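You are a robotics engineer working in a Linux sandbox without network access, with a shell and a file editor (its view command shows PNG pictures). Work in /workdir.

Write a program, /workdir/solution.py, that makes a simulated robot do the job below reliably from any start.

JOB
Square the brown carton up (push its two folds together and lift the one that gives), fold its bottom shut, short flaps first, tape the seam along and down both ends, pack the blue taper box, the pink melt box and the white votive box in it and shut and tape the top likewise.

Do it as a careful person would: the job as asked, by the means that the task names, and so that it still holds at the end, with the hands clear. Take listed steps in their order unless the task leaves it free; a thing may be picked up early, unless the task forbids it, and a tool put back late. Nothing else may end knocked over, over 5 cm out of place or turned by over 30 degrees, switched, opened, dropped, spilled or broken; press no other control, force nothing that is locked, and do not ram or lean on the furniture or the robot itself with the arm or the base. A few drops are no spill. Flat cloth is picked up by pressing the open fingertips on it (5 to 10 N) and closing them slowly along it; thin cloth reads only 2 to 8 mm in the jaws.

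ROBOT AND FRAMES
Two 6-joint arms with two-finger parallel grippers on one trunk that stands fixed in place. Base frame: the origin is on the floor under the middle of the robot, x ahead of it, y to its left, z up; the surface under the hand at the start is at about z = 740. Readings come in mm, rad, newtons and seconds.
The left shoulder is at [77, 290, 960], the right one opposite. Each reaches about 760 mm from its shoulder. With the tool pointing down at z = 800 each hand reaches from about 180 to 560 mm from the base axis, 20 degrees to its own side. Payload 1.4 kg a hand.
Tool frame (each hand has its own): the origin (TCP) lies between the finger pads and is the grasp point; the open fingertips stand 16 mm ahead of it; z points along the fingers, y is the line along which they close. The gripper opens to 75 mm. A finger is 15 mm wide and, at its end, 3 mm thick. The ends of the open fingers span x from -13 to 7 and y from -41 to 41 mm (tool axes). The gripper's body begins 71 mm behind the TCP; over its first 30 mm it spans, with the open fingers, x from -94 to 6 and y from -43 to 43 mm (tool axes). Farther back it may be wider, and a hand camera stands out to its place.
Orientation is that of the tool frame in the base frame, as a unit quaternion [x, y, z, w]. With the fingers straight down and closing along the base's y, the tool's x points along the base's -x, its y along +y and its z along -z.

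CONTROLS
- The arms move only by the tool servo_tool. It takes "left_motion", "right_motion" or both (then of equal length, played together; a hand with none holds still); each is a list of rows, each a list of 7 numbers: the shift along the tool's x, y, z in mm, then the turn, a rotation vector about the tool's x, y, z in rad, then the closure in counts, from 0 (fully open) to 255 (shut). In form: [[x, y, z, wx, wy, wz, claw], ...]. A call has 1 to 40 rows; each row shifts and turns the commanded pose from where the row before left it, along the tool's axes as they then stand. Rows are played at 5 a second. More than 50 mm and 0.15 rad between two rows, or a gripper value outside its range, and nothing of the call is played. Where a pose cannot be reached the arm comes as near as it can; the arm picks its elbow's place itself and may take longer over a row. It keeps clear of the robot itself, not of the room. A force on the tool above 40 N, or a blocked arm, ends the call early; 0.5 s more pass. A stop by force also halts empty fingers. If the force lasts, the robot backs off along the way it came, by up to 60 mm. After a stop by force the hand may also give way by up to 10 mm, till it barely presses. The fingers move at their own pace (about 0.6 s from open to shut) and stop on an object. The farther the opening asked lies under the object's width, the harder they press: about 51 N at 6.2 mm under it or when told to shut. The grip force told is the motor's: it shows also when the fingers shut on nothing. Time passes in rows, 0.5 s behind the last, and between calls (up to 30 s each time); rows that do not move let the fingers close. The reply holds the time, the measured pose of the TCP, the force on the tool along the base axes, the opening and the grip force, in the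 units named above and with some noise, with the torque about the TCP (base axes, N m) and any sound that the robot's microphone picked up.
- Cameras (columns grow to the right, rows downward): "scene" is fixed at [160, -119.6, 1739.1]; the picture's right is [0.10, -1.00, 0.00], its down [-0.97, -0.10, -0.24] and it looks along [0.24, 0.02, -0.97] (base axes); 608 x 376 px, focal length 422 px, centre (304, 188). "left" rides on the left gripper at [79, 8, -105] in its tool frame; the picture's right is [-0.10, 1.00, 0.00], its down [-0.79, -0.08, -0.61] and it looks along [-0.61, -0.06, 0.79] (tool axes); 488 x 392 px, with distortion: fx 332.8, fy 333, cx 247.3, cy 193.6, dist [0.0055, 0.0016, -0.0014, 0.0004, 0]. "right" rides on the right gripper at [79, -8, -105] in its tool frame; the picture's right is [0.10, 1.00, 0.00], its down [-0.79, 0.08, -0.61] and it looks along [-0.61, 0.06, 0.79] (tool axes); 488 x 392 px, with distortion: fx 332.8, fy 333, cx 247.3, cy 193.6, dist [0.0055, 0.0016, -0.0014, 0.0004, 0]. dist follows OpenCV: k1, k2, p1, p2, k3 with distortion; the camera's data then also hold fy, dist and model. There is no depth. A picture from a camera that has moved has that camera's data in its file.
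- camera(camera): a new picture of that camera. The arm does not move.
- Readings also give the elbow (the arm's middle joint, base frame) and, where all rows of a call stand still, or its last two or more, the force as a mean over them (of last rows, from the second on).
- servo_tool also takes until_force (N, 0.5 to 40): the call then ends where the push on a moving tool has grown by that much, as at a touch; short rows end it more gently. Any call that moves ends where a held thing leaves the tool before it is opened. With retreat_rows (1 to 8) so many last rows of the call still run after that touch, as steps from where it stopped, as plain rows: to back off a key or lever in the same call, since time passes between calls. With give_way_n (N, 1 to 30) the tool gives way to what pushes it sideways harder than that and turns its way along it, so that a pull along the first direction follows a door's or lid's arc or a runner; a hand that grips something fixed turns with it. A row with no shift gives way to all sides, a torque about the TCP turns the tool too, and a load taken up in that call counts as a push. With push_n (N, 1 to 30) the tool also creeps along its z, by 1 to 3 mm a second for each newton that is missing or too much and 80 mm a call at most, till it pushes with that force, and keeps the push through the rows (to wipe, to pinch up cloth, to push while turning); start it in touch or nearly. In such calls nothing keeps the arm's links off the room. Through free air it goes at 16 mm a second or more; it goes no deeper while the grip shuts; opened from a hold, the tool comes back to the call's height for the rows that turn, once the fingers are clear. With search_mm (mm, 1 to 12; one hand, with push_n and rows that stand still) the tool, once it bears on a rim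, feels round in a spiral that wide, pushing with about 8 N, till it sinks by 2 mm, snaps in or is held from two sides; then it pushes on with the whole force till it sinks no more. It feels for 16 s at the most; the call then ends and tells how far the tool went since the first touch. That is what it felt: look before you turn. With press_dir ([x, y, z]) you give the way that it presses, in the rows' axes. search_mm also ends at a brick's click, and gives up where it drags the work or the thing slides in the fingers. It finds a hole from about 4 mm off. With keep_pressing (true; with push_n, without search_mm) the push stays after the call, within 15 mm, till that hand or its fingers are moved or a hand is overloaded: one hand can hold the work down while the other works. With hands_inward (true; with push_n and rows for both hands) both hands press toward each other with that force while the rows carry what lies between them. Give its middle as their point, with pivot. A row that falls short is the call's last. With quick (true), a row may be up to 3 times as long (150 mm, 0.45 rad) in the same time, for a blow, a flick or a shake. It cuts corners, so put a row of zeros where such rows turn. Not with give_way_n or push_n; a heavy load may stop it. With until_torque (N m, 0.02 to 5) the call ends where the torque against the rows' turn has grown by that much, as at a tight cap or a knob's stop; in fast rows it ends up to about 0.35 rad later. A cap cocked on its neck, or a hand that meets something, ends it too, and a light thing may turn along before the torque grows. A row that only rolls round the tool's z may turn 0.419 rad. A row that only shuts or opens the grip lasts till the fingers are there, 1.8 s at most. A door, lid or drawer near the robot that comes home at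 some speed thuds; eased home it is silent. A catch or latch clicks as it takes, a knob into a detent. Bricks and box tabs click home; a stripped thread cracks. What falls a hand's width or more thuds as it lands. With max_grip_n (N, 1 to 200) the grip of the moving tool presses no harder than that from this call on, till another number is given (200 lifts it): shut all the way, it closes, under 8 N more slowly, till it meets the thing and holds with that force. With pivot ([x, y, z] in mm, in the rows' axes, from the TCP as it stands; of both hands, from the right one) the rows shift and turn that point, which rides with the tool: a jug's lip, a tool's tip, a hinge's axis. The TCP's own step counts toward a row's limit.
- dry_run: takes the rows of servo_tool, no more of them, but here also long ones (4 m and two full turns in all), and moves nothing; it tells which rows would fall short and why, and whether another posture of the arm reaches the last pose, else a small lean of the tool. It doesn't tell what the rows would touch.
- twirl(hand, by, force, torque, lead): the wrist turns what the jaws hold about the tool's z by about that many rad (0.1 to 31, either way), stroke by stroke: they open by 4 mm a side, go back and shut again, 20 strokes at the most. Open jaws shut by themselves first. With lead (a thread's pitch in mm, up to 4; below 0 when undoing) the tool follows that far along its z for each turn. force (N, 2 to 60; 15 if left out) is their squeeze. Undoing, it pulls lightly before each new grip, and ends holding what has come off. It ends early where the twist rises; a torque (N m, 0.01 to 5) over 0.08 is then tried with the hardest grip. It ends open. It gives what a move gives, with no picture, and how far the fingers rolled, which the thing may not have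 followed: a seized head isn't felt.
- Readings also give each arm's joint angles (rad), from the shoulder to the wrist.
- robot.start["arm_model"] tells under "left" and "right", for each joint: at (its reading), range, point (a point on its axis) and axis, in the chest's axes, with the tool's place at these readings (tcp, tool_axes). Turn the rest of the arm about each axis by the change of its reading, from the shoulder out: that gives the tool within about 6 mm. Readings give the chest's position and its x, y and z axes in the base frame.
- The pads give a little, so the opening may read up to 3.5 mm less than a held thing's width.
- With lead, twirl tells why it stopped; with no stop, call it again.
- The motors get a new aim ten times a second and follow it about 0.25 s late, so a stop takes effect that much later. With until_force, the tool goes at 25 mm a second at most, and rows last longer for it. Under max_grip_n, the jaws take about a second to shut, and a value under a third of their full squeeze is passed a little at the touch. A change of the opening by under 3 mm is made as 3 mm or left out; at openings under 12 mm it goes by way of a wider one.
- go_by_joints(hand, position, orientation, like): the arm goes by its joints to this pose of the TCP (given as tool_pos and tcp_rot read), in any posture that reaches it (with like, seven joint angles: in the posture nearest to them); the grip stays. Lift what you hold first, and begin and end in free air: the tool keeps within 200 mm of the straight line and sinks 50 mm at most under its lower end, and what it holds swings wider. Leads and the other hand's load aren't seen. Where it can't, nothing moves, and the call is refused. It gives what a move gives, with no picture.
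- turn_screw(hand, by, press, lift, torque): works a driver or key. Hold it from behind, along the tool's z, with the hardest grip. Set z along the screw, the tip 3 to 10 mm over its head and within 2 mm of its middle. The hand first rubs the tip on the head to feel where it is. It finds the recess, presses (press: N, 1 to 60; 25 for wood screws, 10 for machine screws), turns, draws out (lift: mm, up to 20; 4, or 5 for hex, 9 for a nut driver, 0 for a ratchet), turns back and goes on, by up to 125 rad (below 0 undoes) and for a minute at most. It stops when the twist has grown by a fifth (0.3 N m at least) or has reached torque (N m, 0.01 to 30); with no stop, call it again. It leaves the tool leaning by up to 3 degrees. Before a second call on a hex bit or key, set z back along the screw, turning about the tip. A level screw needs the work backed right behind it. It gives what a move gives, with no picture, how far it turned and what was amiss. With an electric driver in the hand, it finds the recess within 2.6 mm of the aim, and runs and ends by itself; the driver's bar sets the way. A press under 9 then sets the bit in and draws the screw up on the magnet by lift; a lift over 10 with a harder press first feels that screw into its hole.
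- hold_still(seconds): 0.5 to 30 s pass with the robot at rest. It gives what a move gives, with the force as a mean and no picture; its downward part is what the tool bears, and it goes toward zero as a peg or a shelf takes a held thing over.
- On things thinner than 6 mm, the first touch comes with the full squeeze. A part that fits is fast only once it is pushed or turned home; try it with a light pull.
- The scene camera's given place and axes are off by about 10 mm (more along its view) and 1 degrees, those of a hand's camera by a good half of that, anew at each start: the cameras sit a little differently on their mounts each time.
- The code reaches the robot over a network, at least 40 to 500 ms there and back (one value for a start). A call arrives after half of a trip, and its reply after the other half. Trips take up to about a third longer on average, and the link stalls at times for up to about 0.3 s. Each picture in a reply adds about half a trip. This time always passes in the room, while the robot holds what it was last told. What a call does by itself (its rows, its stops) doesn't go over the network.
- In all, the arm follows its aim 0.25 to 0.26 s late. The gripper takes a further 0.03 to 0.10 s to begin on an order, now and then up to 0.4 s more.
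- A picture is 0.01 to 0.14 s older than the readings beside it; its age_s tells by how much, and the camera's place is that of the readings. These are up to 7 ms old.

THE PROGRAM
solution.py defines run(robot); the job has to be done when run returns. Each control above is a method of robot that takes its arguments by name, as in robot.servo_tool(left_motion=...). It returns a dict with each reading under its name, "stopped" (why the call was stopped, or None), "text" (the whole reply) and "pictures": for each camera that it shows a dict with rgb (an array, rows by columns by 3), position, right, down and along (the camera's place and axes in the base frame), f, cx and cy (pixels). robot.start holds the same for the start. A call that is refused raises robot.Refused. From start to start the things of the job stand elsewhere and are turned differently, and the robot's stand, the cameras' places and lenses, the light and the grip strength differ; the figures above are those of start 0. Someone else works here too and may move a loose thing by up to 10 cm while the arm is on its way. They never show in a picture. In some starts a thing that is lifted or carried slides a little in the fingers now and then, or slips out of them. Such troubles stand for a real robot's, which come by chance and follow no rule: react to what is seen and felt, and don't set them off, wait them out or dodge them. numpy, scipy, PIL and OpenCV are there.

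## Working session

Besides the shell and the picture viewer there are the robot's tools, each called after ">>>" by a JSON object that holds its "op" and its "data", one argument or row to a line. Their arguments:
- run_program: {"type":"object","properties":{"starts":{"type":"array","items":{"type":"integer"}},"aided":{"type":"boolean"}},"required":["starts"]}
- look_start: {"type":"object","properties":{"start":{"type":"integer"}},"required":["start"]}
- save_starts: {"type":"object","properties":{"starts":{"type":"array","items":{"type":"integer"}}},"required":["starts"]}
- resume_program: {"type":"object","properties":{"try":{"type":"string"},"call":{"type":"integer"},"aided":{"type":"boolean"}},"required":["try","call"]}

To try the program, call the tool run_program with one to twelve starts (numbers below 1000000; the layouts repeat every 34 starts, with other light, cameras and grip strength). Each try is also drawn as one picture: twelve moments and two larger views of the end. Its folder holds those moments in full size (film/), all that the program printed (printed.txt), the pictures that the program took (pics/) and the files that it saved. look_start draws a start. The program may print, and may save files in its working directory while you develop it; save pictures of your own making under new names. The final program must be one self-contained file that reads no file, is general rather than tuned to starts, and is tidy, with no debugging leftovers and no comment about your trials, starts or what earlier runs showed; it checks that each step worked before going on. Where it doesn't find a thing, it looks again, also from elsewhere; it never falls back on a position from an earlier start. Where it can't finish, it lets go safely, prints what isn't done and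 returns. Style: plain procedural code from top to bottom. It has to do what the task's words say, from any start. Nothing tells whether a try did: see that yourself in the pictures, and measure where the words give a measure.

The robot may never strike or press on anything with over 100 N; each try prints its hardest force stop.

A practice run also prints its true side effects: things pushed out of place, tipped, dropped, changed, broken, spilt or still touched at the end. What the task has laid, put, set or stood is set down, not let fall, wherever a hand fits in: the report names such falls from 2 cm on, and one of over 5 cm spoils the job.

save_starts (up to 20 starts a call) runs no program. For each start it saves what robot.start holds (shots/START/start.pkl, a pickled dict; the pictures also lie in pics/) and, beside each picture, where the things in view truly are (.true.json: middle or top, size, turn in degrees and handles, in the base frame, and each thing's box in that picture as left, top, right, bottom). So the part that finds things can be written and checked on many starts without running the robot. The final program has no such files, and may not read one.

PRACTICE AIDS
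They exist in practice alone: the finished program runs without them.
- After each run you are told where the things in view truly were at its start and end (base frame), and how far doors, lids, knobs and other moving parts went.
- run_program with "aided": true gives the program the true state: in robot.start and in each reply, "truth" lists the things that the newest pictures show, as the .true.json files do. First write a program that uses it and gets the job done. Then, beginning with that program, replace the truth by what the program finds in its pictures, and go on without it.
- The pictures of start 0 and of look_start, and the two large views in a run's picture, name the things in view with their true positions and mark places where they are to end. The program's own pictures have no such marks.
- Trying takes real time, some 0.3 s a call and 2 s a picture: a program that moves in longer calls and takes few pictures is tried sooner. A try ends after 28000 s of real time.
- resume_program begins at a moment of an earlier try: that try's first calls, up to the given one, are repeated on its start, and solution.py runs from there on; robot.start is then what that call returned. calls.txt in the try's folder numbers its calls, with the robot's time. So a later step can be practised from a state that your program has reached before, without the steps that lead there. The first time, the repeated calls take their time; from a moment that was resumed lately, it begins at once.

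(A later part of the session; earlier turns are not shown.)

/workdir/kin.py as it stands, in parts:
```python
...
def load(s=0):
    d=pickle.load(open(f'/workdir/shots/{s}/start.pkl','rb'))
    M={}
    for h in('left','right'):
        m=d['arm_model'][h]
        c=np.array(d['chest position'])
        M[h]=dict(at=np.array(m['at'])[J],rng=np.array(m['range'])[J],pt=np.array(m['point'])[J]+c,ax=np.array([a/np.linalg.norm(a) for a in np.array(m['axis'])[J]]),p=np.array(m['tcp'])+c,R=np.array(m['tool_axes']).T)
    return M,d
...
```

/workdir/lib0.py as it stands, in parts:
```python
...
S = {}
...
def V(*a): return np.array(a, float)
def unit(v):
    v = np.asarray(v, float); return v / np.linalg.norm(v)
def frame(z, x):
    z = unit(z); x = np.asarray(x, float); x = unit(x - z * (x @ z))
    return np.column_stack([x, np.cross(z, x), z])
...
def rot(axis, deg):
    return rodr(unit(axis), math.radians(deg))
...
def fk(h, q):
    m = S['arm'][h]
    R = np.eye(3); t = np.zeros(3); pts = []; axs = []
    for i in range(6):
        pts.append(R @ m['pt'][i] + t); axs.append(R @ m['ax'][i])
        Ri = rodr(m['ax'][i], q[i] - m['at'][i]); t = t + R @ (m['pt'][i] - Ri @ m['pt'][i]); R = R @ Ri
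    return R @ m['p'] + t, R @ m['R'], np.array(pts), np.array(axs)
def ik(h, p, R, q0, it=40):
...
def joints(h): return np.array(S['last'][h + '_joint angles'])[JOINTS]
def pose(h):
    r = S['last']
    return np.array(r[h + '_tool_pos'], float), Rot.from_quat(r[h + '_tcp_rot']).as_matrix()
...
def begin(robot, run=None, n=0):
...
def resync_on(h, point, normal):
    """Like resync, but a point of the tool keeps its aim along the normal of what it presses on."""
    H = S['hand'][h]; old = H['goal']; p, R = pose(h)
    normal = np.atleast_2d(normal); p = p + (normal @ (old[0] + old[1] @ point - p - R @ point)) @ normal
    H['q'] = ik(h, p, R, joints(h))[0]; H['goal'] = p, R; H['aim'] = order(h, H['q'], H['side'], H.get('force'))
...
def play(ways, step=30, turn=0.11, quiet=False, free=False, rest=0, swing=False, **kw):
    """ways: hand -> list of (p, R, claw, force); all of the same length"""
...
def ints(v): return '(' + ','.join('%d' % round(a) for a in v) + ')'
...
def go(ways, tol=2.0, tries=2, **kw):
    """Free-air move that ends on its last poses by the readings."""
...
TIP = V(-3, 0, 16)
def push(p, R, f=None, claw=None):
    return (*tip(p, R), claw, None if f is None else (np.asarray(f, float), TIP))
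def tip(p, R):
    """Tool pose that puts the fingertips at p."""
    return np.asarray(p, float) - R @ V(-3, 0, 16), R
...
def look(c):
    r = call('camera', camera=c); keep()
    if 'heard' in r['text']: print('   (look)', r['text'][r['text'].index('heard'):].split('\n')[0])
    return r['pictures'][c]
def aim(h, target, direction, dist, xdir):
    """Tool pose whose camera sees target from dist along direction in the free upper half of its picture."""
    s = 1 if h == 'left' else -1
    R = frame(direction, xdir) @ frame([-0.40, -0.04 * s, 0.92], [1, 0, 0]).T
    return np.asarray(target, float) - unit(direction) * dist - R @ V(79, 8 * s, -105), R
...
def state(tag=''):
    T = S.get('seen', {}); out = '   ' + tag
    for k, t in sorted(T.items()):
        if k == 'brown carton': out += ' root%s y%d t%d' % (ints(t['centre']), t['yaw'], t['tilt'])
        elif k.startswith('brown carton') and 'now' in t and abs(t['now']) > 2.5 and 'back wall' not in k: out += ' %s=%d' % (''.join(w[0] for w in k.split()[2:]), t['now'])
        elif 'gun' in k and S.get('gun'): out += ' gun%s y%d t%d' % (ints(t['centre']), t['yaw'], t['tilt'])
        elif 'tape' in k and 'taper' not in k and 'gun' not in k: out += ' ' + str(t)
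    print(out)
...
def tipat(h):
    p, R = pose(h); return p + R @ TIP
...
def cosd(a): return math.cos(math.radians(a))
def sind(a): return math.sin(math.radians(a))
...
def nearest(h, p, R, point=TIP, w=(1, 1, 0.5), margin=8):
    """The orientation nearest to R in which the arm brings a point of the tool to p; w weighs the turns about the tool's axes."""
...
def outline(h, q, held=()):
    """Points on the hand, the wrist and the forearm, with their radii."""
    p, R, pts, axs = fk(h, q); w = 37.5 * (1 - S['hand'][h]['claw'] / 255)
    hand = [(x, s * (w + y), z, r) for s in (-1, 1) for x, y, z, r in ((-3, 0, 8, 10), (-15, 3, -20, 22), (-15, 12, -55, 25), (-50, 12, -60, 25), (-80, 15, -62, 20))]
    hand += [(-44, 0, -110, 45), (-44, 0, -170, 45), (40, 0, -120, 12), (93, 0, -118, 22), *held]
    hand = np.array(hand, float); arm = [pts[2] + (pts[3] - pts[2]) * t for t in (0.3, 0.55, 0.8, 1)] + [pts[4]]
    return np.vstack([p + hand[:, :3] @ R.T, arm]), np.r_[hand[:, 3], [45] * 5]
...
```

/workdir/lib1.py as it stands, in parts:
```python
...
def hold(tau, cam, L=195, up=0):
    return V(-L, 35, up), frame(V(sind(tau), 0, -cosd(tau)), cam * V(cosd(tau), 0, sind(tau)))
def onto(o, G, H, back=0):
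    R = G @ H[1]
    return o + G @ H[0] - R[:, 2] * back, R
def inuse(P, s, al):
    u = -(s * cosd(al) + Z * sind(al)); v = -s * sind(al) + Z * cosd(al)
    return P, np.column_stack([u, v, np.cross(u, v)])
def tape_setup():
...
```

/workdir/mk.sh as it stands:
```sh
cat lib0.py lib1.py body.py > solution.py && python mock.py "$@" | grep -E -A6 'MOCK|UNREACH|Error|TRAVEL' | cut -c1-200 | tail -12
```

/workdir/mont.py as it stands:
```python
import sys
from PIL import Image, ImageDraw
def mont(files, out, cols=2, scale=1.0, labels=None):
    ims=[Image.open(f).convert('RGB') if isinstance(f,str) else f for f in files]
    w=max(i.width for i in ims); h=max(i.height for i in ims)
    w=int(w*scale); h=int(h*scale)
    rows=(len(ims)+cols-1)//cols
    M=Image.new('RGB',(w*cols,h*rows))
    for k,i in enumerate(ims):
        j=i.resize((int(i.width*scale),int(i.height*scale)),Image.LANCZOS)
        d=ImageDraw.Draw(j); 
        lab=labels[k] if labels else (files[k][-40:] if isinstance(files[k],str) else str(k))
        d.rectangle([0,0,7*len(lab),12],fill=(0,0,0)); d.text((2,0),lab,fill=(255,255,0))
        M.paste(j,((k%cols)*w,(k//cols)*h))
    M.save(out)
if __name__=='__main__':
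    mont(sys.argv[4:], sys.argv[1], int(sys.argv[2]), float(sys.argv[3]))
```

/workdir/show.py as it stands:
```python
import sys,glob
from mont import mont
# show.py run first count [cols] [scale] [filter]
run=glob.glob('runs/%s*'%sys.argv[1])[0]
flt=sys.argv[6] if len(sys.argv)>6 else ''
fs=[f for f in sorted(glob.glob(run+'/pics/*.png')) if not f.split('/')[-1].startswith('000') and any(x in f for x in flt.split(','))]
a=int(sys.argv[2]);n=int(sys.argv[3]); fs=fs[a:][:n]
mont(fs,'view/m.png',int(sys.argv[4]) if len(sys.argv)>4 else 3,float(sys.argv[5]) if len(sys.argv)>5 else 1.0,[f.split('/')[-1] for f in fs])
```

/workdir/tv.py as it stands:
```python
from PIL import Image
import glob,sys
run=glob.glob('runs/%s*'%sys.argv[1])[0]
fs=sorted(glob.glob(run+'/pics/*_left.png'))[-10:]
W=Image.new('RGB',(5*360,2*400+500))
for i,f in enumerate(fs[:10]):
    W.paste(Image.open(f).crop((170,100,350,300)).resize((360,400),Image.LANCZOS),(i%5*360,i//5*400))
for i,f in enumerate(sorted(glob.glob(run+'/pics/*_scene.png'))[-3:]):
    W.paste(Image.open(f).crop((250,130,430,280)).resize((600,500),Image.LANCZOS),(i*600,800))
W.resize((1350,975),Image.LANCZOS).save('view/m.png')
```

>>> {"op": "resume_program", "data": {
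  "try": "runs/049_start18",
  "call": 148,
  "aided": true
}}

```text
start 18: the program ran to its end; ended at 331 s after 20 calls; force stops 0; side effects: carton back bottom is still touched; tape gun is still touched; picture: runs/050_start18/film.png
truly, at the start (base frame, mm): brown carton middle [428.0, -55.0, 742.0], turned -90.0 degrees; blue taper box middle [398.0, 200.0, 753.0], turned 2.0 degrees; brown carton inside top [383.0, -55.0, 818.0], turned -90.0 degrees; pink melt box middle [396.0, 118.0, 757.0], turned 5.0 degrees; white votive box middle [628.0, 174.0, 760.0], turned -110.0 degrees; purple wax rosette middle [398.0, 336.0, 766.0], turned 132.0 degrees; teal wax rosette middle [458.0, 336.0, 766.0], turned -154.0 degrees; brown carton front bottom flap middle [339.0, -55.0, 742.0], turned to 0.0 degrees (shut 90.0, open 0.0); brown carton left bottom flap middle [343.0, -25.0, 748.0], turned to 0.0 degrees (shut 90.0, open 0.0); pink wax bloom middle [398.0, 394.0, 766.0], turned 95.0 degrees; brown carton back bottom flap middle [339.0, -205.0, 751.0], turned to 0.0 degrees (shut 90.0, open 0.0); plant board middle [458.0, 365.0, 750.0], turned -90.0 degrees; tall wax cactus middle [518.0, 365.0, 782.0], turned -117.0 degrees; brown carton left wall middle [428.0, -25.0, 748.0], turned to 2.0 degrees (shut 90.0, open 0.0); brown carton back wall middle [428.0, -205.0, 751.0], turned to 178.0 degrees (shut 90.0, open 0.0); brown carton left top flap middle [513.0, -25.0, 748.0], turned to 0.0 degrees (shut 90.0, open 0.0)
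truly, at the end (base frame, mm): brown carton middle [541.0, -46.0, 866.0], turned 124.0 degrees; blue taper box middle [398.0, 200.0, 753.0], turned 2.0 degrees; brown carton inside top [477.0, -89.0, 911.0], turned 124.0 degrees; white votive box middle [628.0, 174.0, 760.0], turned -110.0 degrees; brown carton right bottom flap middle [439.0, -32.0, 913.0], turned to 90.0 degrees (shut 90.0, open 0.0); brown carton right wall middle [417.0, -1.0, 866.0], turned to 90.1 degrees (shut 90.0, open 0.0); brown carton back bottom flap middle [445.0, -111.0, 917.0], turned to 90.3 degrees (shut 90.0, open 0.0); brown carton front bottom flap middle [509.0, -68.0, 917.0], turned to 90.2 degrees (shut 90.0, open 0.0); green tape gun middle [486.0, -102.0, 1080.0], turned -54.0 degrees; brown carton back wall middle [413.0, -133.0, 866.0], turned to 89.9 degrees (shut 90.0, open 0.0); brown carton left bottom flap middle [515.0, -147.0, 913.0], turned to 90.0 degrees (shut 90.0, open 0.0); brown carton back top flap middle [413.0, -133.0, 778.0], turned to -0.6 degrees (shut 90.0, open 0.0); brown carton left wall middle [537.0, -178.0, 866.0], turned to 90.1 degrees (shut 90.0, open 0.0); carton leaflet middle [817.0, -130.0, 873.0], turned -90.0 degrees; teal wax rosette middle [458.0, 336.0, 766.0], turned -154.0 degrees; purple wax rosette middle [398.0, 336.0, 766.0], turned 132.0 degrees
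truly, parts that move: brown carton front bottom flap turns from 90 (shut) to 0 (open) degrees: 0 at the start, 0 to 90.2 on the way, 90.2 at the end; brown carton left bottom flap turns from 90 (shut) to 0 (open) degrees: 0 at the start, 0 to 90 on the way, 90 at the end; brown carton back bottom flap turns from 90 (shut) to 0 (open) degrees: 0 at the start, 0 to 90.3 on the way, 90.3 at the end; brown carton left wall turns from 90 (shut) to 0 (open) degrees: 2 at the start, 2 to 90.1 on the way, 90.1 at the end; brown carton back wall turns from 90 (shut) to 0 (open) degrees: 178 at the start, 89.9 to 178 on the way, 89.9 at the end; brown carton left top flap turns from 90 (shut) to 0 (open) degrees: 0 at the start, 0 to 0 on the way, 0 at the end; brown carton right bottom flap turns from 90 (shut) to 0 (open) degrees: 90 at the start, 90 to 90 on the way, 90 at the end; brown carton right wall turns from 90 (shut) to 0 (open) degrees: 90 at the start, 90 to 90.1 on the way, 90.1 at the end
#149 (-88, 20, 75, 1, 0) roller (-75,-5,22) al 76 lean -1 
#151 (-88, 14.5, 75, 1, 2) roller (-73,-3,21) al 75 lean -1 
#152 (-88, 14.5, 75, 1, 5) roller (-73,2,17) al 75 lean 0 heard: rip
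#154 (-75, 14.5, 78, 2, 5) roller (-55,5,16) al 79 lean 1 heard: rip
#157 (-60, 14.5, 78, 2, 5) roller (-38,-2,17) al 78 lean -1 heard: rip
#160 (-45, 14.5, 78, 2, 5) roller (-22,-3,17) al 78 lean -0 heard: rip
#163 (-30, 14.5, 78, 2, 5) roller (-6,-1,17) al 78 lean -0 heard: rip
#166 (-15, 14.5, 78, 2, 5) roller (7,-1,17) al 78 lean 0 
    root(541,-46,866) y124 t90 bbf=90 fbf=90 lbf=90 lw=90 rbf=90 rw=90 gun(486,-102,1080) y-54 t91
```

```bash
cd /workdir; python tv.py 050
```

```text
(no output)
```

View /workdir/view/m.png

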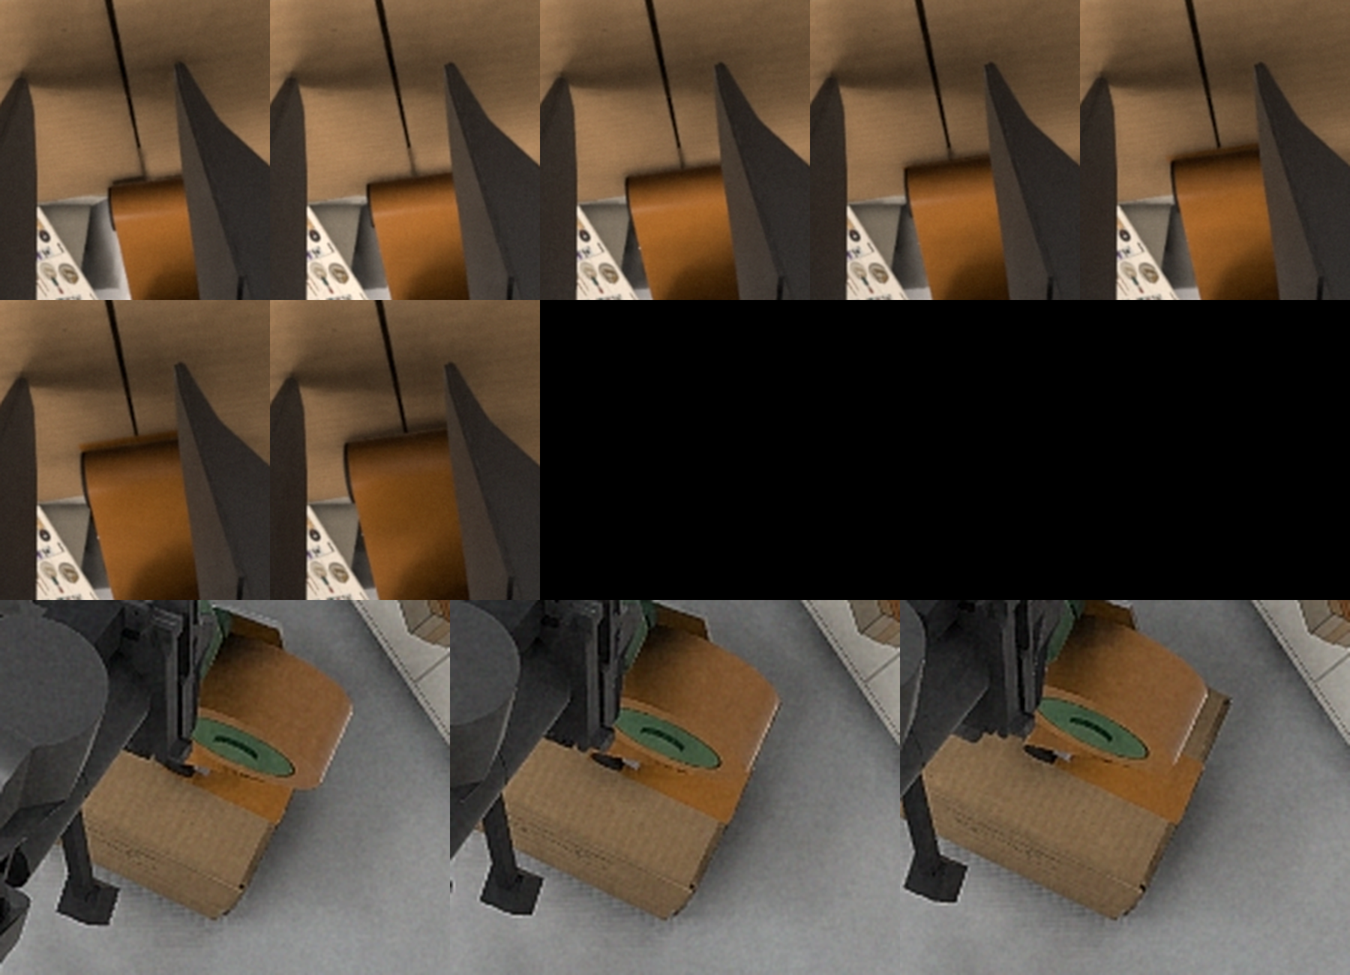

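```bash
cd /workdir
cat > body.py <<'E'
def run(robot):
    begin(robot, '050_start18', 166); S['lenient'] = 1; S['gun'] = 1
    c, s, at, step = tape_setup(); B = [s, Z]; LS = ('left', 'scene'); n = np.cross(Z, s)
    p, R = pose('left'); S['hand']['left']['force'] = None
    go({'left': [(p + Z * 30, R), (p + Z * 40 + s * 120, R)]}, tries=0); state('left off')
    go({'left': [aim('left', c + s * 110 - Z * 20, unit(V(0.1, -0.9, -0.45)), 380, -Z)]}, swing=True, tries=0)
    for d, al in ((20, 75), (45, 65), (70, 55), (92, 45)): step((d, 14.5, al, 0, 5), B)
    look('left'); look('scene'); state()
    step((95, 20, 42, 0, 0), B); step((126, 20, 40), None); step((128, -10, 38), None, ('left',)); step((128, -45, 38), None, LS); state()
    step((119.5, -45, 38, -2), B, ('left',)); state(); step((119.5, -45, 38, -4), B, LS); state()
E
sh mk.sh 050 166
```

```text
MOCK OK, time 31
```

>>> {"op": "resume_program", "data": {
  "try": "runs/050_start18",
  "call": 166,
  "aided": true
}}

```text
start 18: the program ran to its end; ended at 365 s after 20 calls; force stops 0; side effects: tape gun is still touched; picture: runs/051_start18/film.png
truly, at the start (base frame, mm): brown carton middle [428.0, -55.0, 742.0], turned -90.0 degrees; blue taper box middle [398.0, 200.0, 753.0], turned 2.0 degrees; brown carton inside top [383.0, -55.0, 818.0], turned -90.0 degrees; pink melt box middle [396.0, 118.0, 757.0], turned 5.0 degrees; white votive box middle [628.0, 174.0, 760.0], turned -110.0 degrees; purple wax rosette middle [398.0, 336.0, 766.0], turned 132.0 degrees; teal wax rosette middle [458.0, 336.0, 766.0], turned -154.0 degrees; brown carton front bottom flap middle [339.0, -55.0, 742.0], turned to 0.0 degrees (shut 90.0, open 0.0); brown carton left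 bottom flap middle [343.0, -25.0, 748.0], turned to 0.0 degrees (shut 90.0, open 0.0); pink wax bloom middle [398.0, 394.0, 766.0], turned 95.0 degrees; brown carton back bottom flap middle [339.0, -205.0, 751.0], turned to 0.0 degrees (shut 90.0, open 0.0); plant board middle [458.0, 365.0, 750.0], turned -90.0 degrees; tall wax cactus middle [518.0, 365.0, 782.0], turned -117.0 degrees; brown carton left wall middle [428.0, -25.0, 748.0], turned to 2.0 degrees (shut 90.0, open 0.0); brown carton back wall middle [428.0, -205.0, 751.0], turned to 178.0 degrees (shut 90.0, open 0.0); brown carton left top flap middle [513.0, -25.0, 748.0], turned to 0.0 degrees (shut 90.0, open 0.0)
truly, at the end (base frame, mm): brown carton middle [541.0, -37.0, 866.0], turned 119.0 degrees; blue taper box middle [398.0, 200.0, 753.0], turned 2.0 degrees; brown carton inside top [474.0, -74.0, 911.0], turned 119.0 degrees; pink melt box middle [393.0, 131.0, 757.0], turned 7.0 degrees; white votive box middle [628.0, 174.0, 760.0], turned -110.0 degrees; green tape gun middle [403.0, 14.0, 1043.0], turned -58.0 degrees; brown carton right bottom flap middle [441.0, -15.0, 913.0], turned to 90.0 degrees (shut 90.0, open 0.0); brown carton right wall middle [422.0, 19.0, 866.0], turned to 90.1 degrees (shut 90.0, open 0.0); brown carton back bottom flap middle [441.0, -94.0, 917.0], turned to 90.3 degrees (shut 90.0, open 0.0); brown carton front bottom flap middle [508.0, -55.0, 917.0], turned to 90.1 degrees (shut 90.0, open 0.0); brown carton back wall middle [408.0, -112.0, 866.0], turned to 89.9 degrees (shut 90.0, open 0.0); brown carton left bottom flap middle [508.0, -135.0, 913.0], turned to 90.0 degrees (shut 90.0, open 0.0); brown carton right top flap middle [422.0, 19.0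, 781.0], turned to -0.0 degrees (shut 90.0, open 0.0); purple wax rosette middle [398.0, 336.0, 766.0], turned 132.0 degrees; teal wax rosette middle [458.0, 336.0, 766.0], turned -154.0 degrees; tall wax cactus middle [518.0, 365.0, 782.0], turned -117.0 degrees
truly, parts that move: brown carton front bottom flap turns from 90 (shut) to 0 (open) degrees: 0 at the start, 0 to 90.2 on the way, 90.1 at the end; brown carton left bottom flap turns from 90 (shut) to 0 (open) degrees: 0 at the start, 0 to 90 on the way, 90 at the end; brown carton back bottom flap turns from 90 (shut) to 0 (open) degrees: 0 at the start, 0 to 90.3 on the way, 90.3 at the end; brown carton left wall turns from 90 (shut) to 0 (open) degrees: 2 at the start, 2 to 90.1 on the way, 90.1 at the end; brown carton back wall turns from 90 (shut) to 0 (open) degrees: 178 at the start, 89.9 to 178 on the way, 89.9 at the end; brown carton left top flap turns from 90 (shut) to 0 (open) degrees: 0 at the start, 0 to 0 on the way, 0 at the end; brown carton right bottom flap turns from 90 (shut) to 0 (open) degrees: 90 at the start, 89.9 to 90 on the way, 90 at the end; brown carton right wall turns from 90 (shut) to 0 (open) degrees: 90.1 at the start, 90.1 to 90.1 on the way, 90.1 at the end
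#167 L (363,69,972) e(68,-99,-38) r(1,1,0) F(-5,3,1) w40 left hand out of reach, approached as far as the arm can: row 1 (row 1: the arm would meet the other arm; short by 10.0 mm and 0.0 rad)
   left off root(541,-46,866) y124 t90 bbf=90 fbf=90 lbf=90 lw=90 rbf=90 rw=90 gun(486,-102,1080) y-54 t91
#169 (20, 14.5, 75, 0, 5) roller (23,7,17) al 72 lean 1 
#170 (45, 14.5, 65, 0, 5) roller (39,3,16) al 64 lean 1 heard: rip
#171 (70, 14.5, 55, 0, 5) roller (60,4,15) al 54 lean 1 heard: rip
#172 (92, 14.5, 45, 0, 5) roller (84,1,14) al 45 lean 0 heard: rip, rip
    root(541,-37,866) y119 t90 bbf=90 fbf=90 lbf=89 rbf=89 rw=90 gun(400,34,1062) y-54 t90
#175 (95, 20, 42, 0, 0) roller (93,-2,18) al 43 lean -1 
#176 (126, 20, 40) roller (124,0,23) al 40 lean -0 
#177 (128, -10, 38) roller (121,-1,12) al 36 lean -0 
#179 (128, -45, 38) roller (114,-5,6) al 33 lean -1 heard: rip
    root(541,-37,866) y119 t90 bbf=90 fbf=90 rbf=90 rw=90 gun(371,85,1041) y-52 t92
#182 (119.5, -45, 38, -2) roller (69,18,5) al 32 lean 4 heard: rip
    root(541,-37,866) y119 t90 bbf=90 fbf=90 lbf=90 rbf=90 rw=90 gun(387,44,1038) y-58 t89
#184 (119.5, -45, 38, -4) roller (41,18,6) al 35 lean 4 
    root(541,-37,866) y119 t90 bbf=90 fbf=90 lbf=90 rbf=90 rw=90 gun(403,14,1043) y-58 t90
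```

```bash
cd /workdir; python show.py 051 0 12 3 1.0
```

```text
(no output)
```

View /workdir/view/m.png

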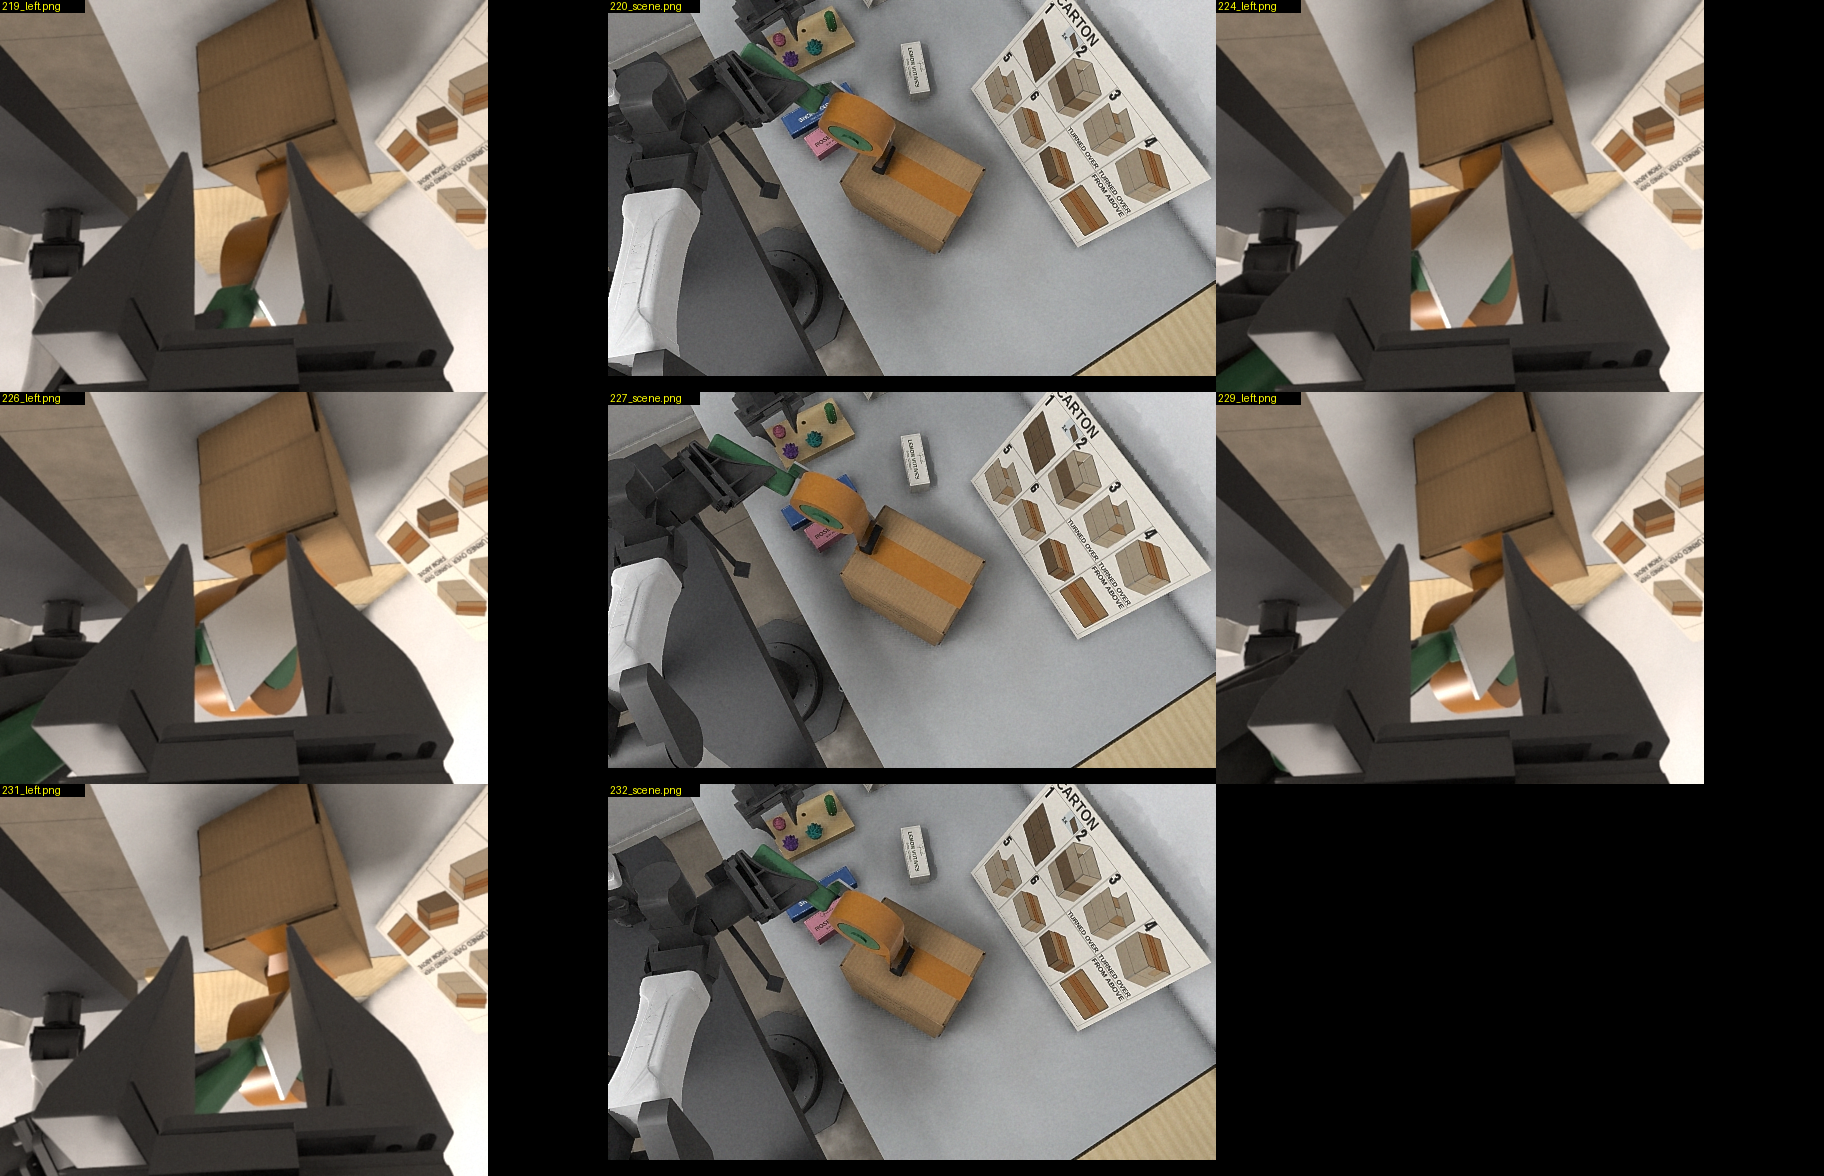

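```bash
cd /workdir
cat > body.py <<'E'
def run(robot):
    begin(robot, '050_start18', 157); S['lenient'] = 1; S['gun'] = 1
    c, s, at, step = tape_setup(); B = [s, Z]; LS = ('left', 'scene'); n = np.cross(Z, s)
    p, R = pose('left'); q = tipat('left'); S['hand']['left']['force'] = (-Z * 14, TIP)
    play({'left': [(p, R)]}, free=True, step=10, rest=1); go({'left': [(p + Z * 25 + s * 10, R, 255)]}, tries=0); state('left off')
    P = c + s * 45 - n * 58 + Z * 2; R = nearest('left', P, frame(-0.5 * s + 0.5 * n - 0.7 * Z, s)); print(R.T @ s, R.T @ n, R.T @ Z)
    go({'left': [push(P + Z * 25, R), push(P + Z * 6, R)]}); play({'left': [push(P, R, -Z * 4)]}, rest=1); resync_on('left', TIP, Z); play({'left': [push(P, R, -Z * 9), push(P, R, -Z * 14), push(P, R, -Z * 18)]}, rest=1); state('on')
    for d, al in ((-20, 75), (20, 70), (45, 62), (70, 52), (92, 42)): step((d, 14.5, al, 0, 5), B)
    look('left'); look('scene'); state()
    step((95, 20, 40, 0, 0), B); step((132, 20, 38), None); step((132, -10, 38), None, ('left',)); step((128, -45, 38), None, LS); state()
    step((119.5, -45, 38, -2), B, ('left',)); state(); step((119.5, -45, 38, -4.5), B, LS); state()
    for al in (46, 54, 62): step((119.5, -45, al, -4.5), B, ('left',))
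    state()
E
sh mk.sh 050 157
```

```text
MOCK OK, time 48
```

>>> {"op": "resume_program", "data": {
  "try": "runs/050_start18",
  "call": 157,
  "aided": true
}}

```text
start 18: the program ran to its end; ended at 366 s after 32 calls; force stops 0; side effects: carton front bottom is still touched; tape gun is still touched; picture: runs/052_start18/film.png
truly, at the start (base frame, mm): brown carton middle [428.0, -55.0, 742.0], turned -90.0 degrees; blue taper box middle [398.0, 200.0, 753.0], turned 2.0 degrees; brown carton inside top [383.0, -55.0, 818.0], turned -90.0 degrees; pink melt box middle [396.0, 118.0, 757.0], turned 5.0 degrees; white votive box middle [628.0, 174.0, 760.0], turned -110.0 degrees; purple wax rosette middle [398.0, 336.0, 766.0], turned 132.0 degrees; teal wax rosette middle [458.0, 336.0, 766.0], turned -154.0 degrees; brown carton front bottom flap middle [339.0, -55.0, 742.0], turned to 0.0 degrees (shut 90.0, open 0.0); brown carton left bottom flap middle [343.0, -25.0, 748.0], turned to 0.0 degrees (shut 90.0, open 0.0); pink wax bloom middle [398.0, 394.0, 766.0], turned 95.0 degrees; brown carton back bottom flap middle [339.0, -205.0, 751.0], turned to 0.0 degrees (shut 90.0, open 0.0); plant board middle [458.0, 365.0, 750.0], turned -90.0 degrees; tall wax cactus middle [518.0, 365.0, 782.0], turned -117.0 degrees; brown carton left wall middle [428.0, -25.0, 748.0], turned to 2.0 degrees (shut 90.0, open 0.0); brown carton back wall middle [428.0, -205.0, 751.0], turned to 178.0 degrees (shut 90.0, open 0.0); brown carton left top flap middle [513.0, -25.0, 748.0], turned to 0.0 degrees (shut 90.0, open 0.0)
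truly, at the end (base frame, mm): brown carton middle [561.0, -33.0, 862.0], turned 124.0 degrees; blue taper box middle [398.0, 200.0, 753.0], turned 2.0 degrees; brown carton inside top [498.0, -75.0, 909.0], turned 124.0 degrees; pink melt box middle [393.0, 131.0, 757.0], turned 7.0 degrees; brown carton front bottom flap middle [531.0, -53.0, 914.0], turned to 90.3 degrees (shut 90.0, open 0.0); brown carton right bottom flap middle [460.0, -18.0, 911.0], turned to 90.0 degrees (shut 90.0, open 0.0); green tape gun middle [399.0, 28.0, 1086.0], turned -57.0 degrees; brown carton right wall middle [438.0, 13.0, 864.0], turned to 90.1 degrees (shut 90.0, open 0.0); brown carton back bottom flap middle [467.0, -97.0, 916.0], turned to 90.1 degrees (shut 90.0, open 0.0); brown carton left bottom flap middle [537.0, -132.0, 911.0], turned to 90.0 degrees (shut 90.0, open 0.0); brown carton back wall middle [434.0, -119.0, 866.0], turned to 89.9 degrees (shut 90.0, open 0.0); brown carton left wall middle [557.0, -164.0, 864.0], turned to 90.1 degrees (shut 90.0, open 0.0); brown carton back top flap middle [431.0, -121.0, 778.0], turned to -1.4 degrees (shut 90.0, open 0.0); brown carton left top flap middle [555.0, -166.0, 780.0], turned to 0.0 degrees (shut 90.0, open 0.0); carton leaflet middle [817.0, -130.0, 873.0], turned -90.0 degrees; teal wax rosette middle [458.0, 336.0, 766.0], turned -154.0 degrees
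truly, parts that move: brown carton front bottom flap turns from 90 (shut) to 0 (open) degrees: 0 at the start, 0 to 90.3 on the way, 90.3 at the end; brown carton left bottom flap turns from 90 (shut) to 0 (open) degrees: 0 at the start, 0 to 90 on the way, 90 at the end; brown carton back bottom flap turns from 90 (shut) to 0 (open) degrees: 0 at the start, 0 to 90.3 on the way, 90.1 at the end; brown carton left wall turns from 90 (shut) to 0 (open) degrees: 2 at the start, 2 to 90.1 on the way, 90.1 at the end; brown carton back wall turns from 90 (shut) to 0 (open) degrees: 178 at the start, 89.9 to 178 on the way, 89.9 at the end; brown carton left top flap turns from 90 (shut) to 0 (open) degrees: 0 at the start, 0 to 0 on the way, 0 at the end; brown carton right bottom flap turns from 90 (shut) to 0 (open) degrees: 90 at the start, 90 to 90 on the way, 90 at the end; brown carton right wall turns from 90 (shut) to 0 (open) degrees: 90.1 at the start, 90.1 to 90.1 on the way, 90.1 at the end
each, approached as far as the arm can: row 1 (row 1: the arm would meet the other arm; short by 12.0 mm and 0.07 rad) | the left forearm leant on something, up to 11 N
#173 (132, 20, 38) roller (80,3,35) al 46 lean 2 right hand out of reach, approached as far as the arm can: row 6 (row 6: the arm would meet the other arm; short by 6.0 mm and 0.017 rad) | the left forearm leant on something, up to 12 N
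#174 (132, -10, 38) roller (81,3,35) al 46 lean 2 right hand out of reach, approached as far as the arm can: row 1 (row 1: the arm would meet the other arm; short by 6.0 mm and 0.017 rad) | the left forearm leant on something, up to 10 N
#176 (128, -45, 38) roller (81,3,35) al 46 lean 2 right hand out of reach, approached as far as the arm can: row 1 (row 1: the arm would meet the other arm; short by 17.0 mm and 0.052 rad) | the left forearm leant on something, up to 10 N
    root(561,-33,862) y124 t88 bbf=90 fbf=90 lbf=90 lw=90 rbf=90 rw=90 gun(399,26,1086) y-57 t97
#179 (119.5, -45, 38, -2) roller (81,3,35) al 46 lean 2 right hand out of reach, approached as far as the arm can: row 1 (row 1: the arm would meet the other arm; short by 5.0 mm and 0.017 rad) | the left forearm leant on something, up to 10 N
    root(561,-33,862) y124 t88 bbf=90 fbf=90 lbf=90 lw=90 rbf=90 rw=90 gun(399,26,1086) y-57 t97
#181 (119.5, -45, 38, -4.5) roller (82,2,35) al 46 lean 2 right hand out of reach, approached as far as the arm can: row 1 (row 1: the arm would meet the other arm; short by 5.0 mm and 0.017 rad) | the left forearm leant on something, up to 10 N
    root(561,-33,862) y124 t88 bbf=90 fbf=90 lbf=90 lw=90 rbf=90 rw=90 gun(399,26,1086) y-57 t97
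#184 (119.5, -45, 46, -4.5) roller (82,2,36) al 46 lean 2 right hand out of reach, approached as far as the arm can: row 1 (row 1: the arm would meet the other arm; short by 6.0 mm and 0.017 rad) | the left forearm leant on something, up to 10 N
#186 (119.5, -45, 54, -4.5) roller (82,1,35) al 46 lean 2 right hand out of reach, approached as far as the arm can: row 4 (row 4: the arm would meet the other arm; short by 4.0 mm and 0.017 rad) | the left forearm leant on something, up to 11 N
#188 (119.5, -45, 62, -4.5) roller (83,1,35) al 46 lean 2 right hand out of reach, approached as far as the arm can: row 1 (row 1: the arm would meet the other arm; short by 10.0 mm and 0.035 rad) | the left forearm leant on something, up to 11 N
    root(561,-33,862) y124 t88 bbf=90 fbf=90 lbf=90 lw=90 rbf=90 rw=90 gun(399,27,1086) y-57 t97
```

```bash
cd /workdir; head -14 runs/052_start18/printed.txt | cut -c1-230; python show.py 052 0 3 3 1.0
```

```text
#158 L (430,-31,932) e(18,-15,12) r(-4,-5,0) F(3,-3,0) w40 
   left off root(541,-46,866) y124 t90 bbf=90 fbf=90 lbf=90 lw=90 rbf=90 rw=90 gun(512,-139,1080) y-50 t91
[ 0.8 -0.  -0.6] [ 0.3 -0.8  0.5] [-0.5 -0.6 -0.7]
#163 L (498,-6,928) e(-6,-2,8) r(-1,1,0) F(2,0,12) w0 
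#164 L (498,-6,928) e(-5,2,2) r(0,1,0) F(-4,2,23) w0 
   on root(539,-48,866) y124 t90 bbf=90 fbf=90 lbf=90 lw=90 rbf=90 rw=90 gun(511,-138,1080) y-50 t91
#165 (-20, 14.5, 75, 0, 5) roller (-17,-1,17) al 73 lean 0 heard: rip
#166 (20, 14.5, 70, 0, 5) roller (19,3,16) al 69 lean 0 heard: rip, rip
#167 (45, 14.5, 62, 0, 5) roller (39,8,16) al 62 lean 1 heard: rip
#168 (70, 14.5, 52, 0, 5) roller (64,3,15) al 52 lean 0 heard: rip, rip
#169 (92, 14.5, 42, 0, 5) roller (69,5,18) al 47 lean 3 the left forearm leant on something, up to 12 N
    root(561,-33,862) y124 t88 bbf=90 fbf=90 lbf=90 lw=90 rbf=90 rw=90 gun(408,11,1070) y-58 t96
#172 (95, 20, 40, 0, 0) roller (68,5,18) al 47 lean 3 right hand out of reach, approached as far as the arm can: row 1 (row 1: the arm would meet the other arm; short by 12.0 mm and 0.07 rad) | the left forearm leant on something,
#173 (132, 20, 38) roller (80,3,35) al 46 lean 2 right hand out of reach, approached as far as the arm can: row 6 (row 6: the arm would meet the other arm; short by 6.0 mm and 0.017 rad) | the left forearm leant on something, up t
```

View /workdir/view/m.png

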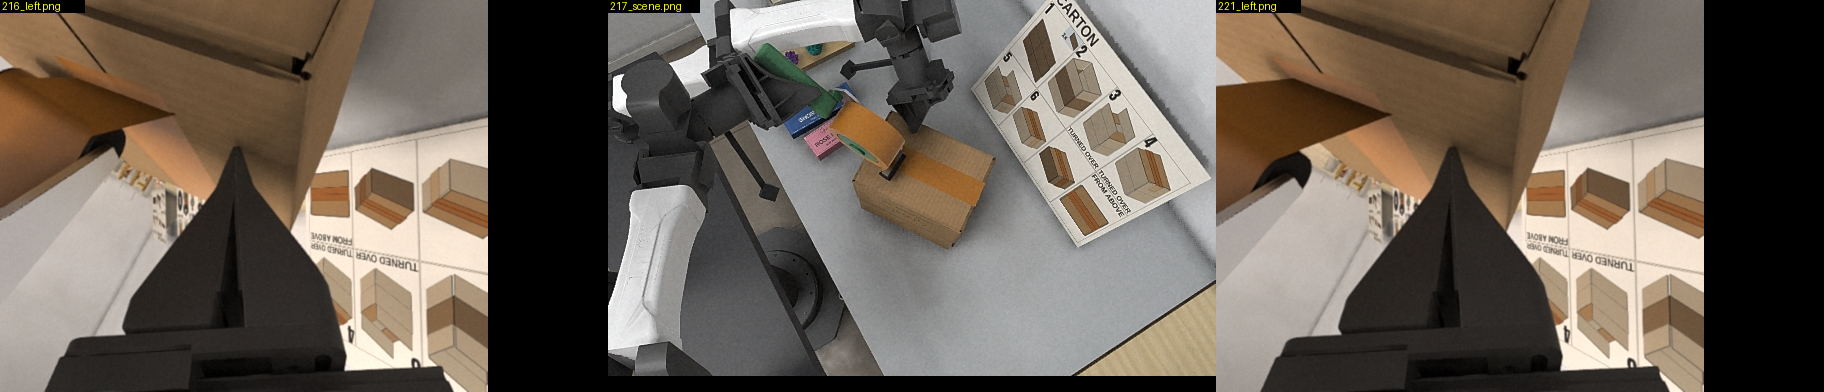

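```bash
cd /workdir
cat > off.py <<'E'
"""offline use of lib0/lib1"""
import pickle,glob
exec(open('/workdir/lib0.py').read()); exec(open('/workdir/lib1.py').read())
class Rb: start=pickle.load(open('/workdir/shots/18/start.pkl','rb'))
begin(Rb)
def at_call(run,n):
    st=pickle.load(open(glob.glob('/workdir/runs/%s*'%run)[0]+'/states.pkl','rb'))['states']; H,mem=pickle.loads(st[max(k for k in st if k<=n)])
    S['last']=mem['last']; S['hand']=H; S['mem']=mem; S['truth']=mem.get('truth')
def body(h,q,claw,gun=None):
    S['hand'][h]['claw']=claw
    held=[]
    if gun is not None:
        held=[(*(gun[1].T@(V(u,v,0)-gun[0])),r) for u,v,r in ((-290,35,20),(-250,35,20),(-109,62,58),(-165,40,35),(-50,20,30),(0,0,26))]
    P,r=outline(h,q,held); pts=fk(h,q)[2]
    up=[pts[1]+(pts[2]-pts[1])*t for t in (0,0.33,0.66,1)]
    return np.vstack([P,up]),np.r_[r,[50]*4]
def apart(A,B):
    D=np.linalg.norm(A[0][:,None]-B[0][None],axis=2)-A[1][:,None]-B[1][None]
    return D.min(),np.unravel_index(D.argmin(),D.shape)
def margin(h,q):
    rng=S['arm'][h]['rng']; return np.degrees(np.minimum(q-rng[:,0]-[0,0,0.35,0,0,0],rng[:,1]-q)).min()
E
cat > t4.py <<'E'
from off import *
H=hold(20,1,213,5)
for run,n in (('051',167),('050',157),('050',166),('052',168),('052',169),('052',174)):
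    at_call(run,n); L=body('left',joints('left'),S['hand']['left']['claw'])
    print(run,n,apart(L,body('right',joints('right'),180)),apart(L,body('right',joints('right'),180,H)))
def trysolve(h,p,R):
    m=S['arm'][h]
    for seed in np.radians([[0,30,70,40,130,90],[0,30,70,40,130,-90],[0,30,70,0,90,0]]):
        q,e=ik(h,p,R,seed,40)
        if e<1: return q
for top in (917,848):
  for c in ((430,-130),(460,-100),(460,-150),(460,-200)):
    for e in (125,135,145,155):
        c3=V(*c,top); s=rot(Z,e)@X; n=np.cross(Z,s); out='top %d c %s e %d '%(top,c,e)
        P=c3+s*60; R=nearest('left',P,frame(-s*sind(40)-Z*cosd(40),s)); q1=trysolve('left',*tip(P,R))
        P=c3+s*45-n*58; R2=nearest('left',P,frame(-0.4*s+0.55*n-0.7*Z,s)); q2=trysolve('left',*tip(P,R2))
        for d,z,al,ql,cl in ((-135,-55,86,q1,120),(-40,14,78,q1,120),(-40,14,78,q2,255),(45,14,62,q2,255),(132,20,40,q2,255),(120,-50,40,q2,255),(120,-50,65,q2,255)):
            q=trysolve('right',*onto(*inuse(c3+s*d+Z*z,s,al),H))
            out+=' |  -   -' if q is None or ql is None else ' |%3d %3d'%(margin('right',q),apart(body('left',ql,cl),body('right',q,180,H))[0])
        print(out, ints(100*np.array([s,n,Z])@R2[:,2]))
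E
python t4.py
```

```text
051 167 (np.float64(10.06853669007549), (np.int64(18), np.int64(6))) (np.float64(10.06853669007549), (np.int64(18), np.int64(6)))
050 157 (np.float64(52.89530678749743), (np.int64(18), np.int64(6))) (np.float64(52.89530678749743), (np.int64(18), np.int64(6)))
050 166 (np.float64(13.366414453670927), (np.int64(18), np.int64(6))) (np.float64(12.621477054972218), (np.int64(9), np.int64(16)))
052 168 (np.float64(41.50309955961235), (np.int64(15), np.int64(5))) (np.float64(27.285469801359078), (np.int64(0), np.int64(19)))
052 169 (np.float64(41.144255861150924), (np.int64(14), np.int64(6))) (np.float64(41.144255861150924), (np.int64(14), np.int64(6)))
052 174 (np.float64(40.539269434079), (np.int64(14), np.int64(6))) (np.float64(37.623272953861886), (np.int64(15), np.int64(17)))
top 917 c (430, -130) e 125  | 51 154 | 68  57 | 68  69 | 60  26 | 27  12 | 28  -9 | 51  18 (-45,54,-71)
top 917 c (430, -130) e 135  | 42 154 | 61  57 | 61  67 | 57  27 | 33  33 | 34  31 | 46  20 (-41,56,-72)
top 917 c (430, -130) e 145  | 34 154 | 48  57 | 48  67 | 54  27 | 39  51 | 31  31 | 40  20 (-41,56,-72)
top 917 c (430, -130) e 155  | 28 152 | 37  58 | 37  67 | 53  27 | 37  51 | 21  31 | 36  20 (-41,56,-72)
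top 917 c (460, -100) e 125  | 55 154 | 71  57 | 71  72 | 61  26 | 31  -3 | 32 -27 | 53  14 (-50,51,-70)
top 917 c (460, -100) e 135  | 46 154 | 65  57 | 65  67 | 64  27 | 37  21 | 39  15 | 53  20 (-41,56,-72)
top 917 c (460, -100) e 145  | 38 154 | 52  57 | 52  67 | 59  27 | 45  51 | 37  31 | 45  20 (-41,56,-72)
top 917 c (460, -100) e 155  | 31 154 | 41  57 | 41  67 | 58  27 | 40  51 | 25  31 | 41  20 (-41,56,-72)
top 917 c (460, -150) e 125  | 48 154 | 70  57 | 70  73 | 63  26 | 32  15 | 33  -2 | 53  12 (-55,49,-67)
top 917 c (460, -150) e 135  | 40 154 | 56  57 | 56  68 | 58  27 | 38  46 | 40  30 | 46  19 (-43,56,-71)
top 917 c (460, -150) e 145  | 32 154 | 45  57 | 45  67 | 56  27 | 43  51 | 28  31 | 40  20 (-41,56,-72)
top 917 c (460, -150) e 155  | 26 138 | 34  57 | 34  67 | 55  27 | 35  51 | 19  31 | 37  20 (-41,56,-72)
top 917 c (460, -200) e 125  | 42 154 | 60  57 | 60  73 | 58  26 | 34  29 | 36  20 | 46  10 (-61,48,-63)
top 917 c (460, -200) e 135  | 34 154 | 48  57 | 48  72 | 55  27 | 40  52 | 31  26 | 40  17 (-49,54,-68)
top 917 c (460, -200) e 145  | 28 154 | 37  57 | 37  67 | 54  27 | 37  51 | 21  31 | 36  20 (-41,56,-72)
top 917 c (460, -200) e 155  | 19 105 | 28  57 | 28  67 | 45  27 | 32  51 | 15  31 | 36  20 (-41,56,-72)
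top 848 c (430, -130) e 125  | 51 154 | 51  57 | 51  67 | 47  27 | 27  -8 | 28   0 | 42  20 (-41,56,-72)
top 848 c (430, -130) e 135  | 42 154 | 54  57 | 54  67 | 41  27 | 33  39 | 34  31 | 33  20 (-41,56,-72)
top 848 c (430, -130) e 145  | 34 154 | 48  57 | 48  67 | 38  27 | 33  51 | 21  31 | 25  20 (-41,56,-72)
top 848 c (430, -130) e 155  | 28 154 | 37  57 | 37  67 | 36  27 | 22  51 |  8  31 | 21  20 (-41,56,-72)
top 848 c (460, -100) e 125  | 55 154 | 58  57 | 58  68 | 55  26 | 31 -19 | 32 -29 | 50  17 (-45,54,-71)
top 848 c (460, -100) e 135  | 46 154 | 60  57 | 60  67 | 48  27 | 37  13 | 39  31 | 40  20 (-41,56,-72)
top 848 c (460, -100) e 145  | 38 154 | 52  58 | 52  67 | 44  27 | 38  51 | 27  31 | 32  20 (-41,56,-72)
top 848 c (460, -100) e 155  | 31 154 | 41  57 | 41  67 | 42  27 | 26  51 | 14  31 | 26  20 (-41,56,-72)
top 848 c (460, -150) e 125  | 48 154 | 56  57 | 56  71 | 47  26 | 32   5 | 33 -13 | 41  14 (-50,52,-70)
top 848 c (460, -150) e 135  | 40 154 | 56  57 | 56  67 | 42  27 | 38  33 | 31  31 | 32  20 (-41,56,-72)
top 848 c (460, -150) e 145  | 32 154 | 45  57 | 45  67 | 39  27 | 29  51 | 17  31 | 25  20 (-41,56,-72)
top 848 c (460, -150) e 155  | 26 154 | 34  57 | 34  67 | 39  27 | 19  51 |  5  31 | 22  20 (-41,56,-72)
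top 848 c (460, -200) e 125  | 42 154 | 55  57 | 55  73 | 42  26 | 34  27 | 35  13 | 33  11 (-56,49,-66)
top 848 c (460, -200) e 135  | 34 154 | 48  57 | 48  69 | 38  27 | 32  51 | 20  29 | 26  19 (-44,56,-71)
top 848 c (460, -200) e 145  | 28 154 | 37  57 | 37  67 | 37  27 | 22  51 |  8  31 | 21  20 (-41,56,-72)
top 848 c (460, -200) e 155  | 22 136 | 28  57 | 28  67 | 38  27 | 16  51 |  -   - | 20  20 (-41,56,-72)
```

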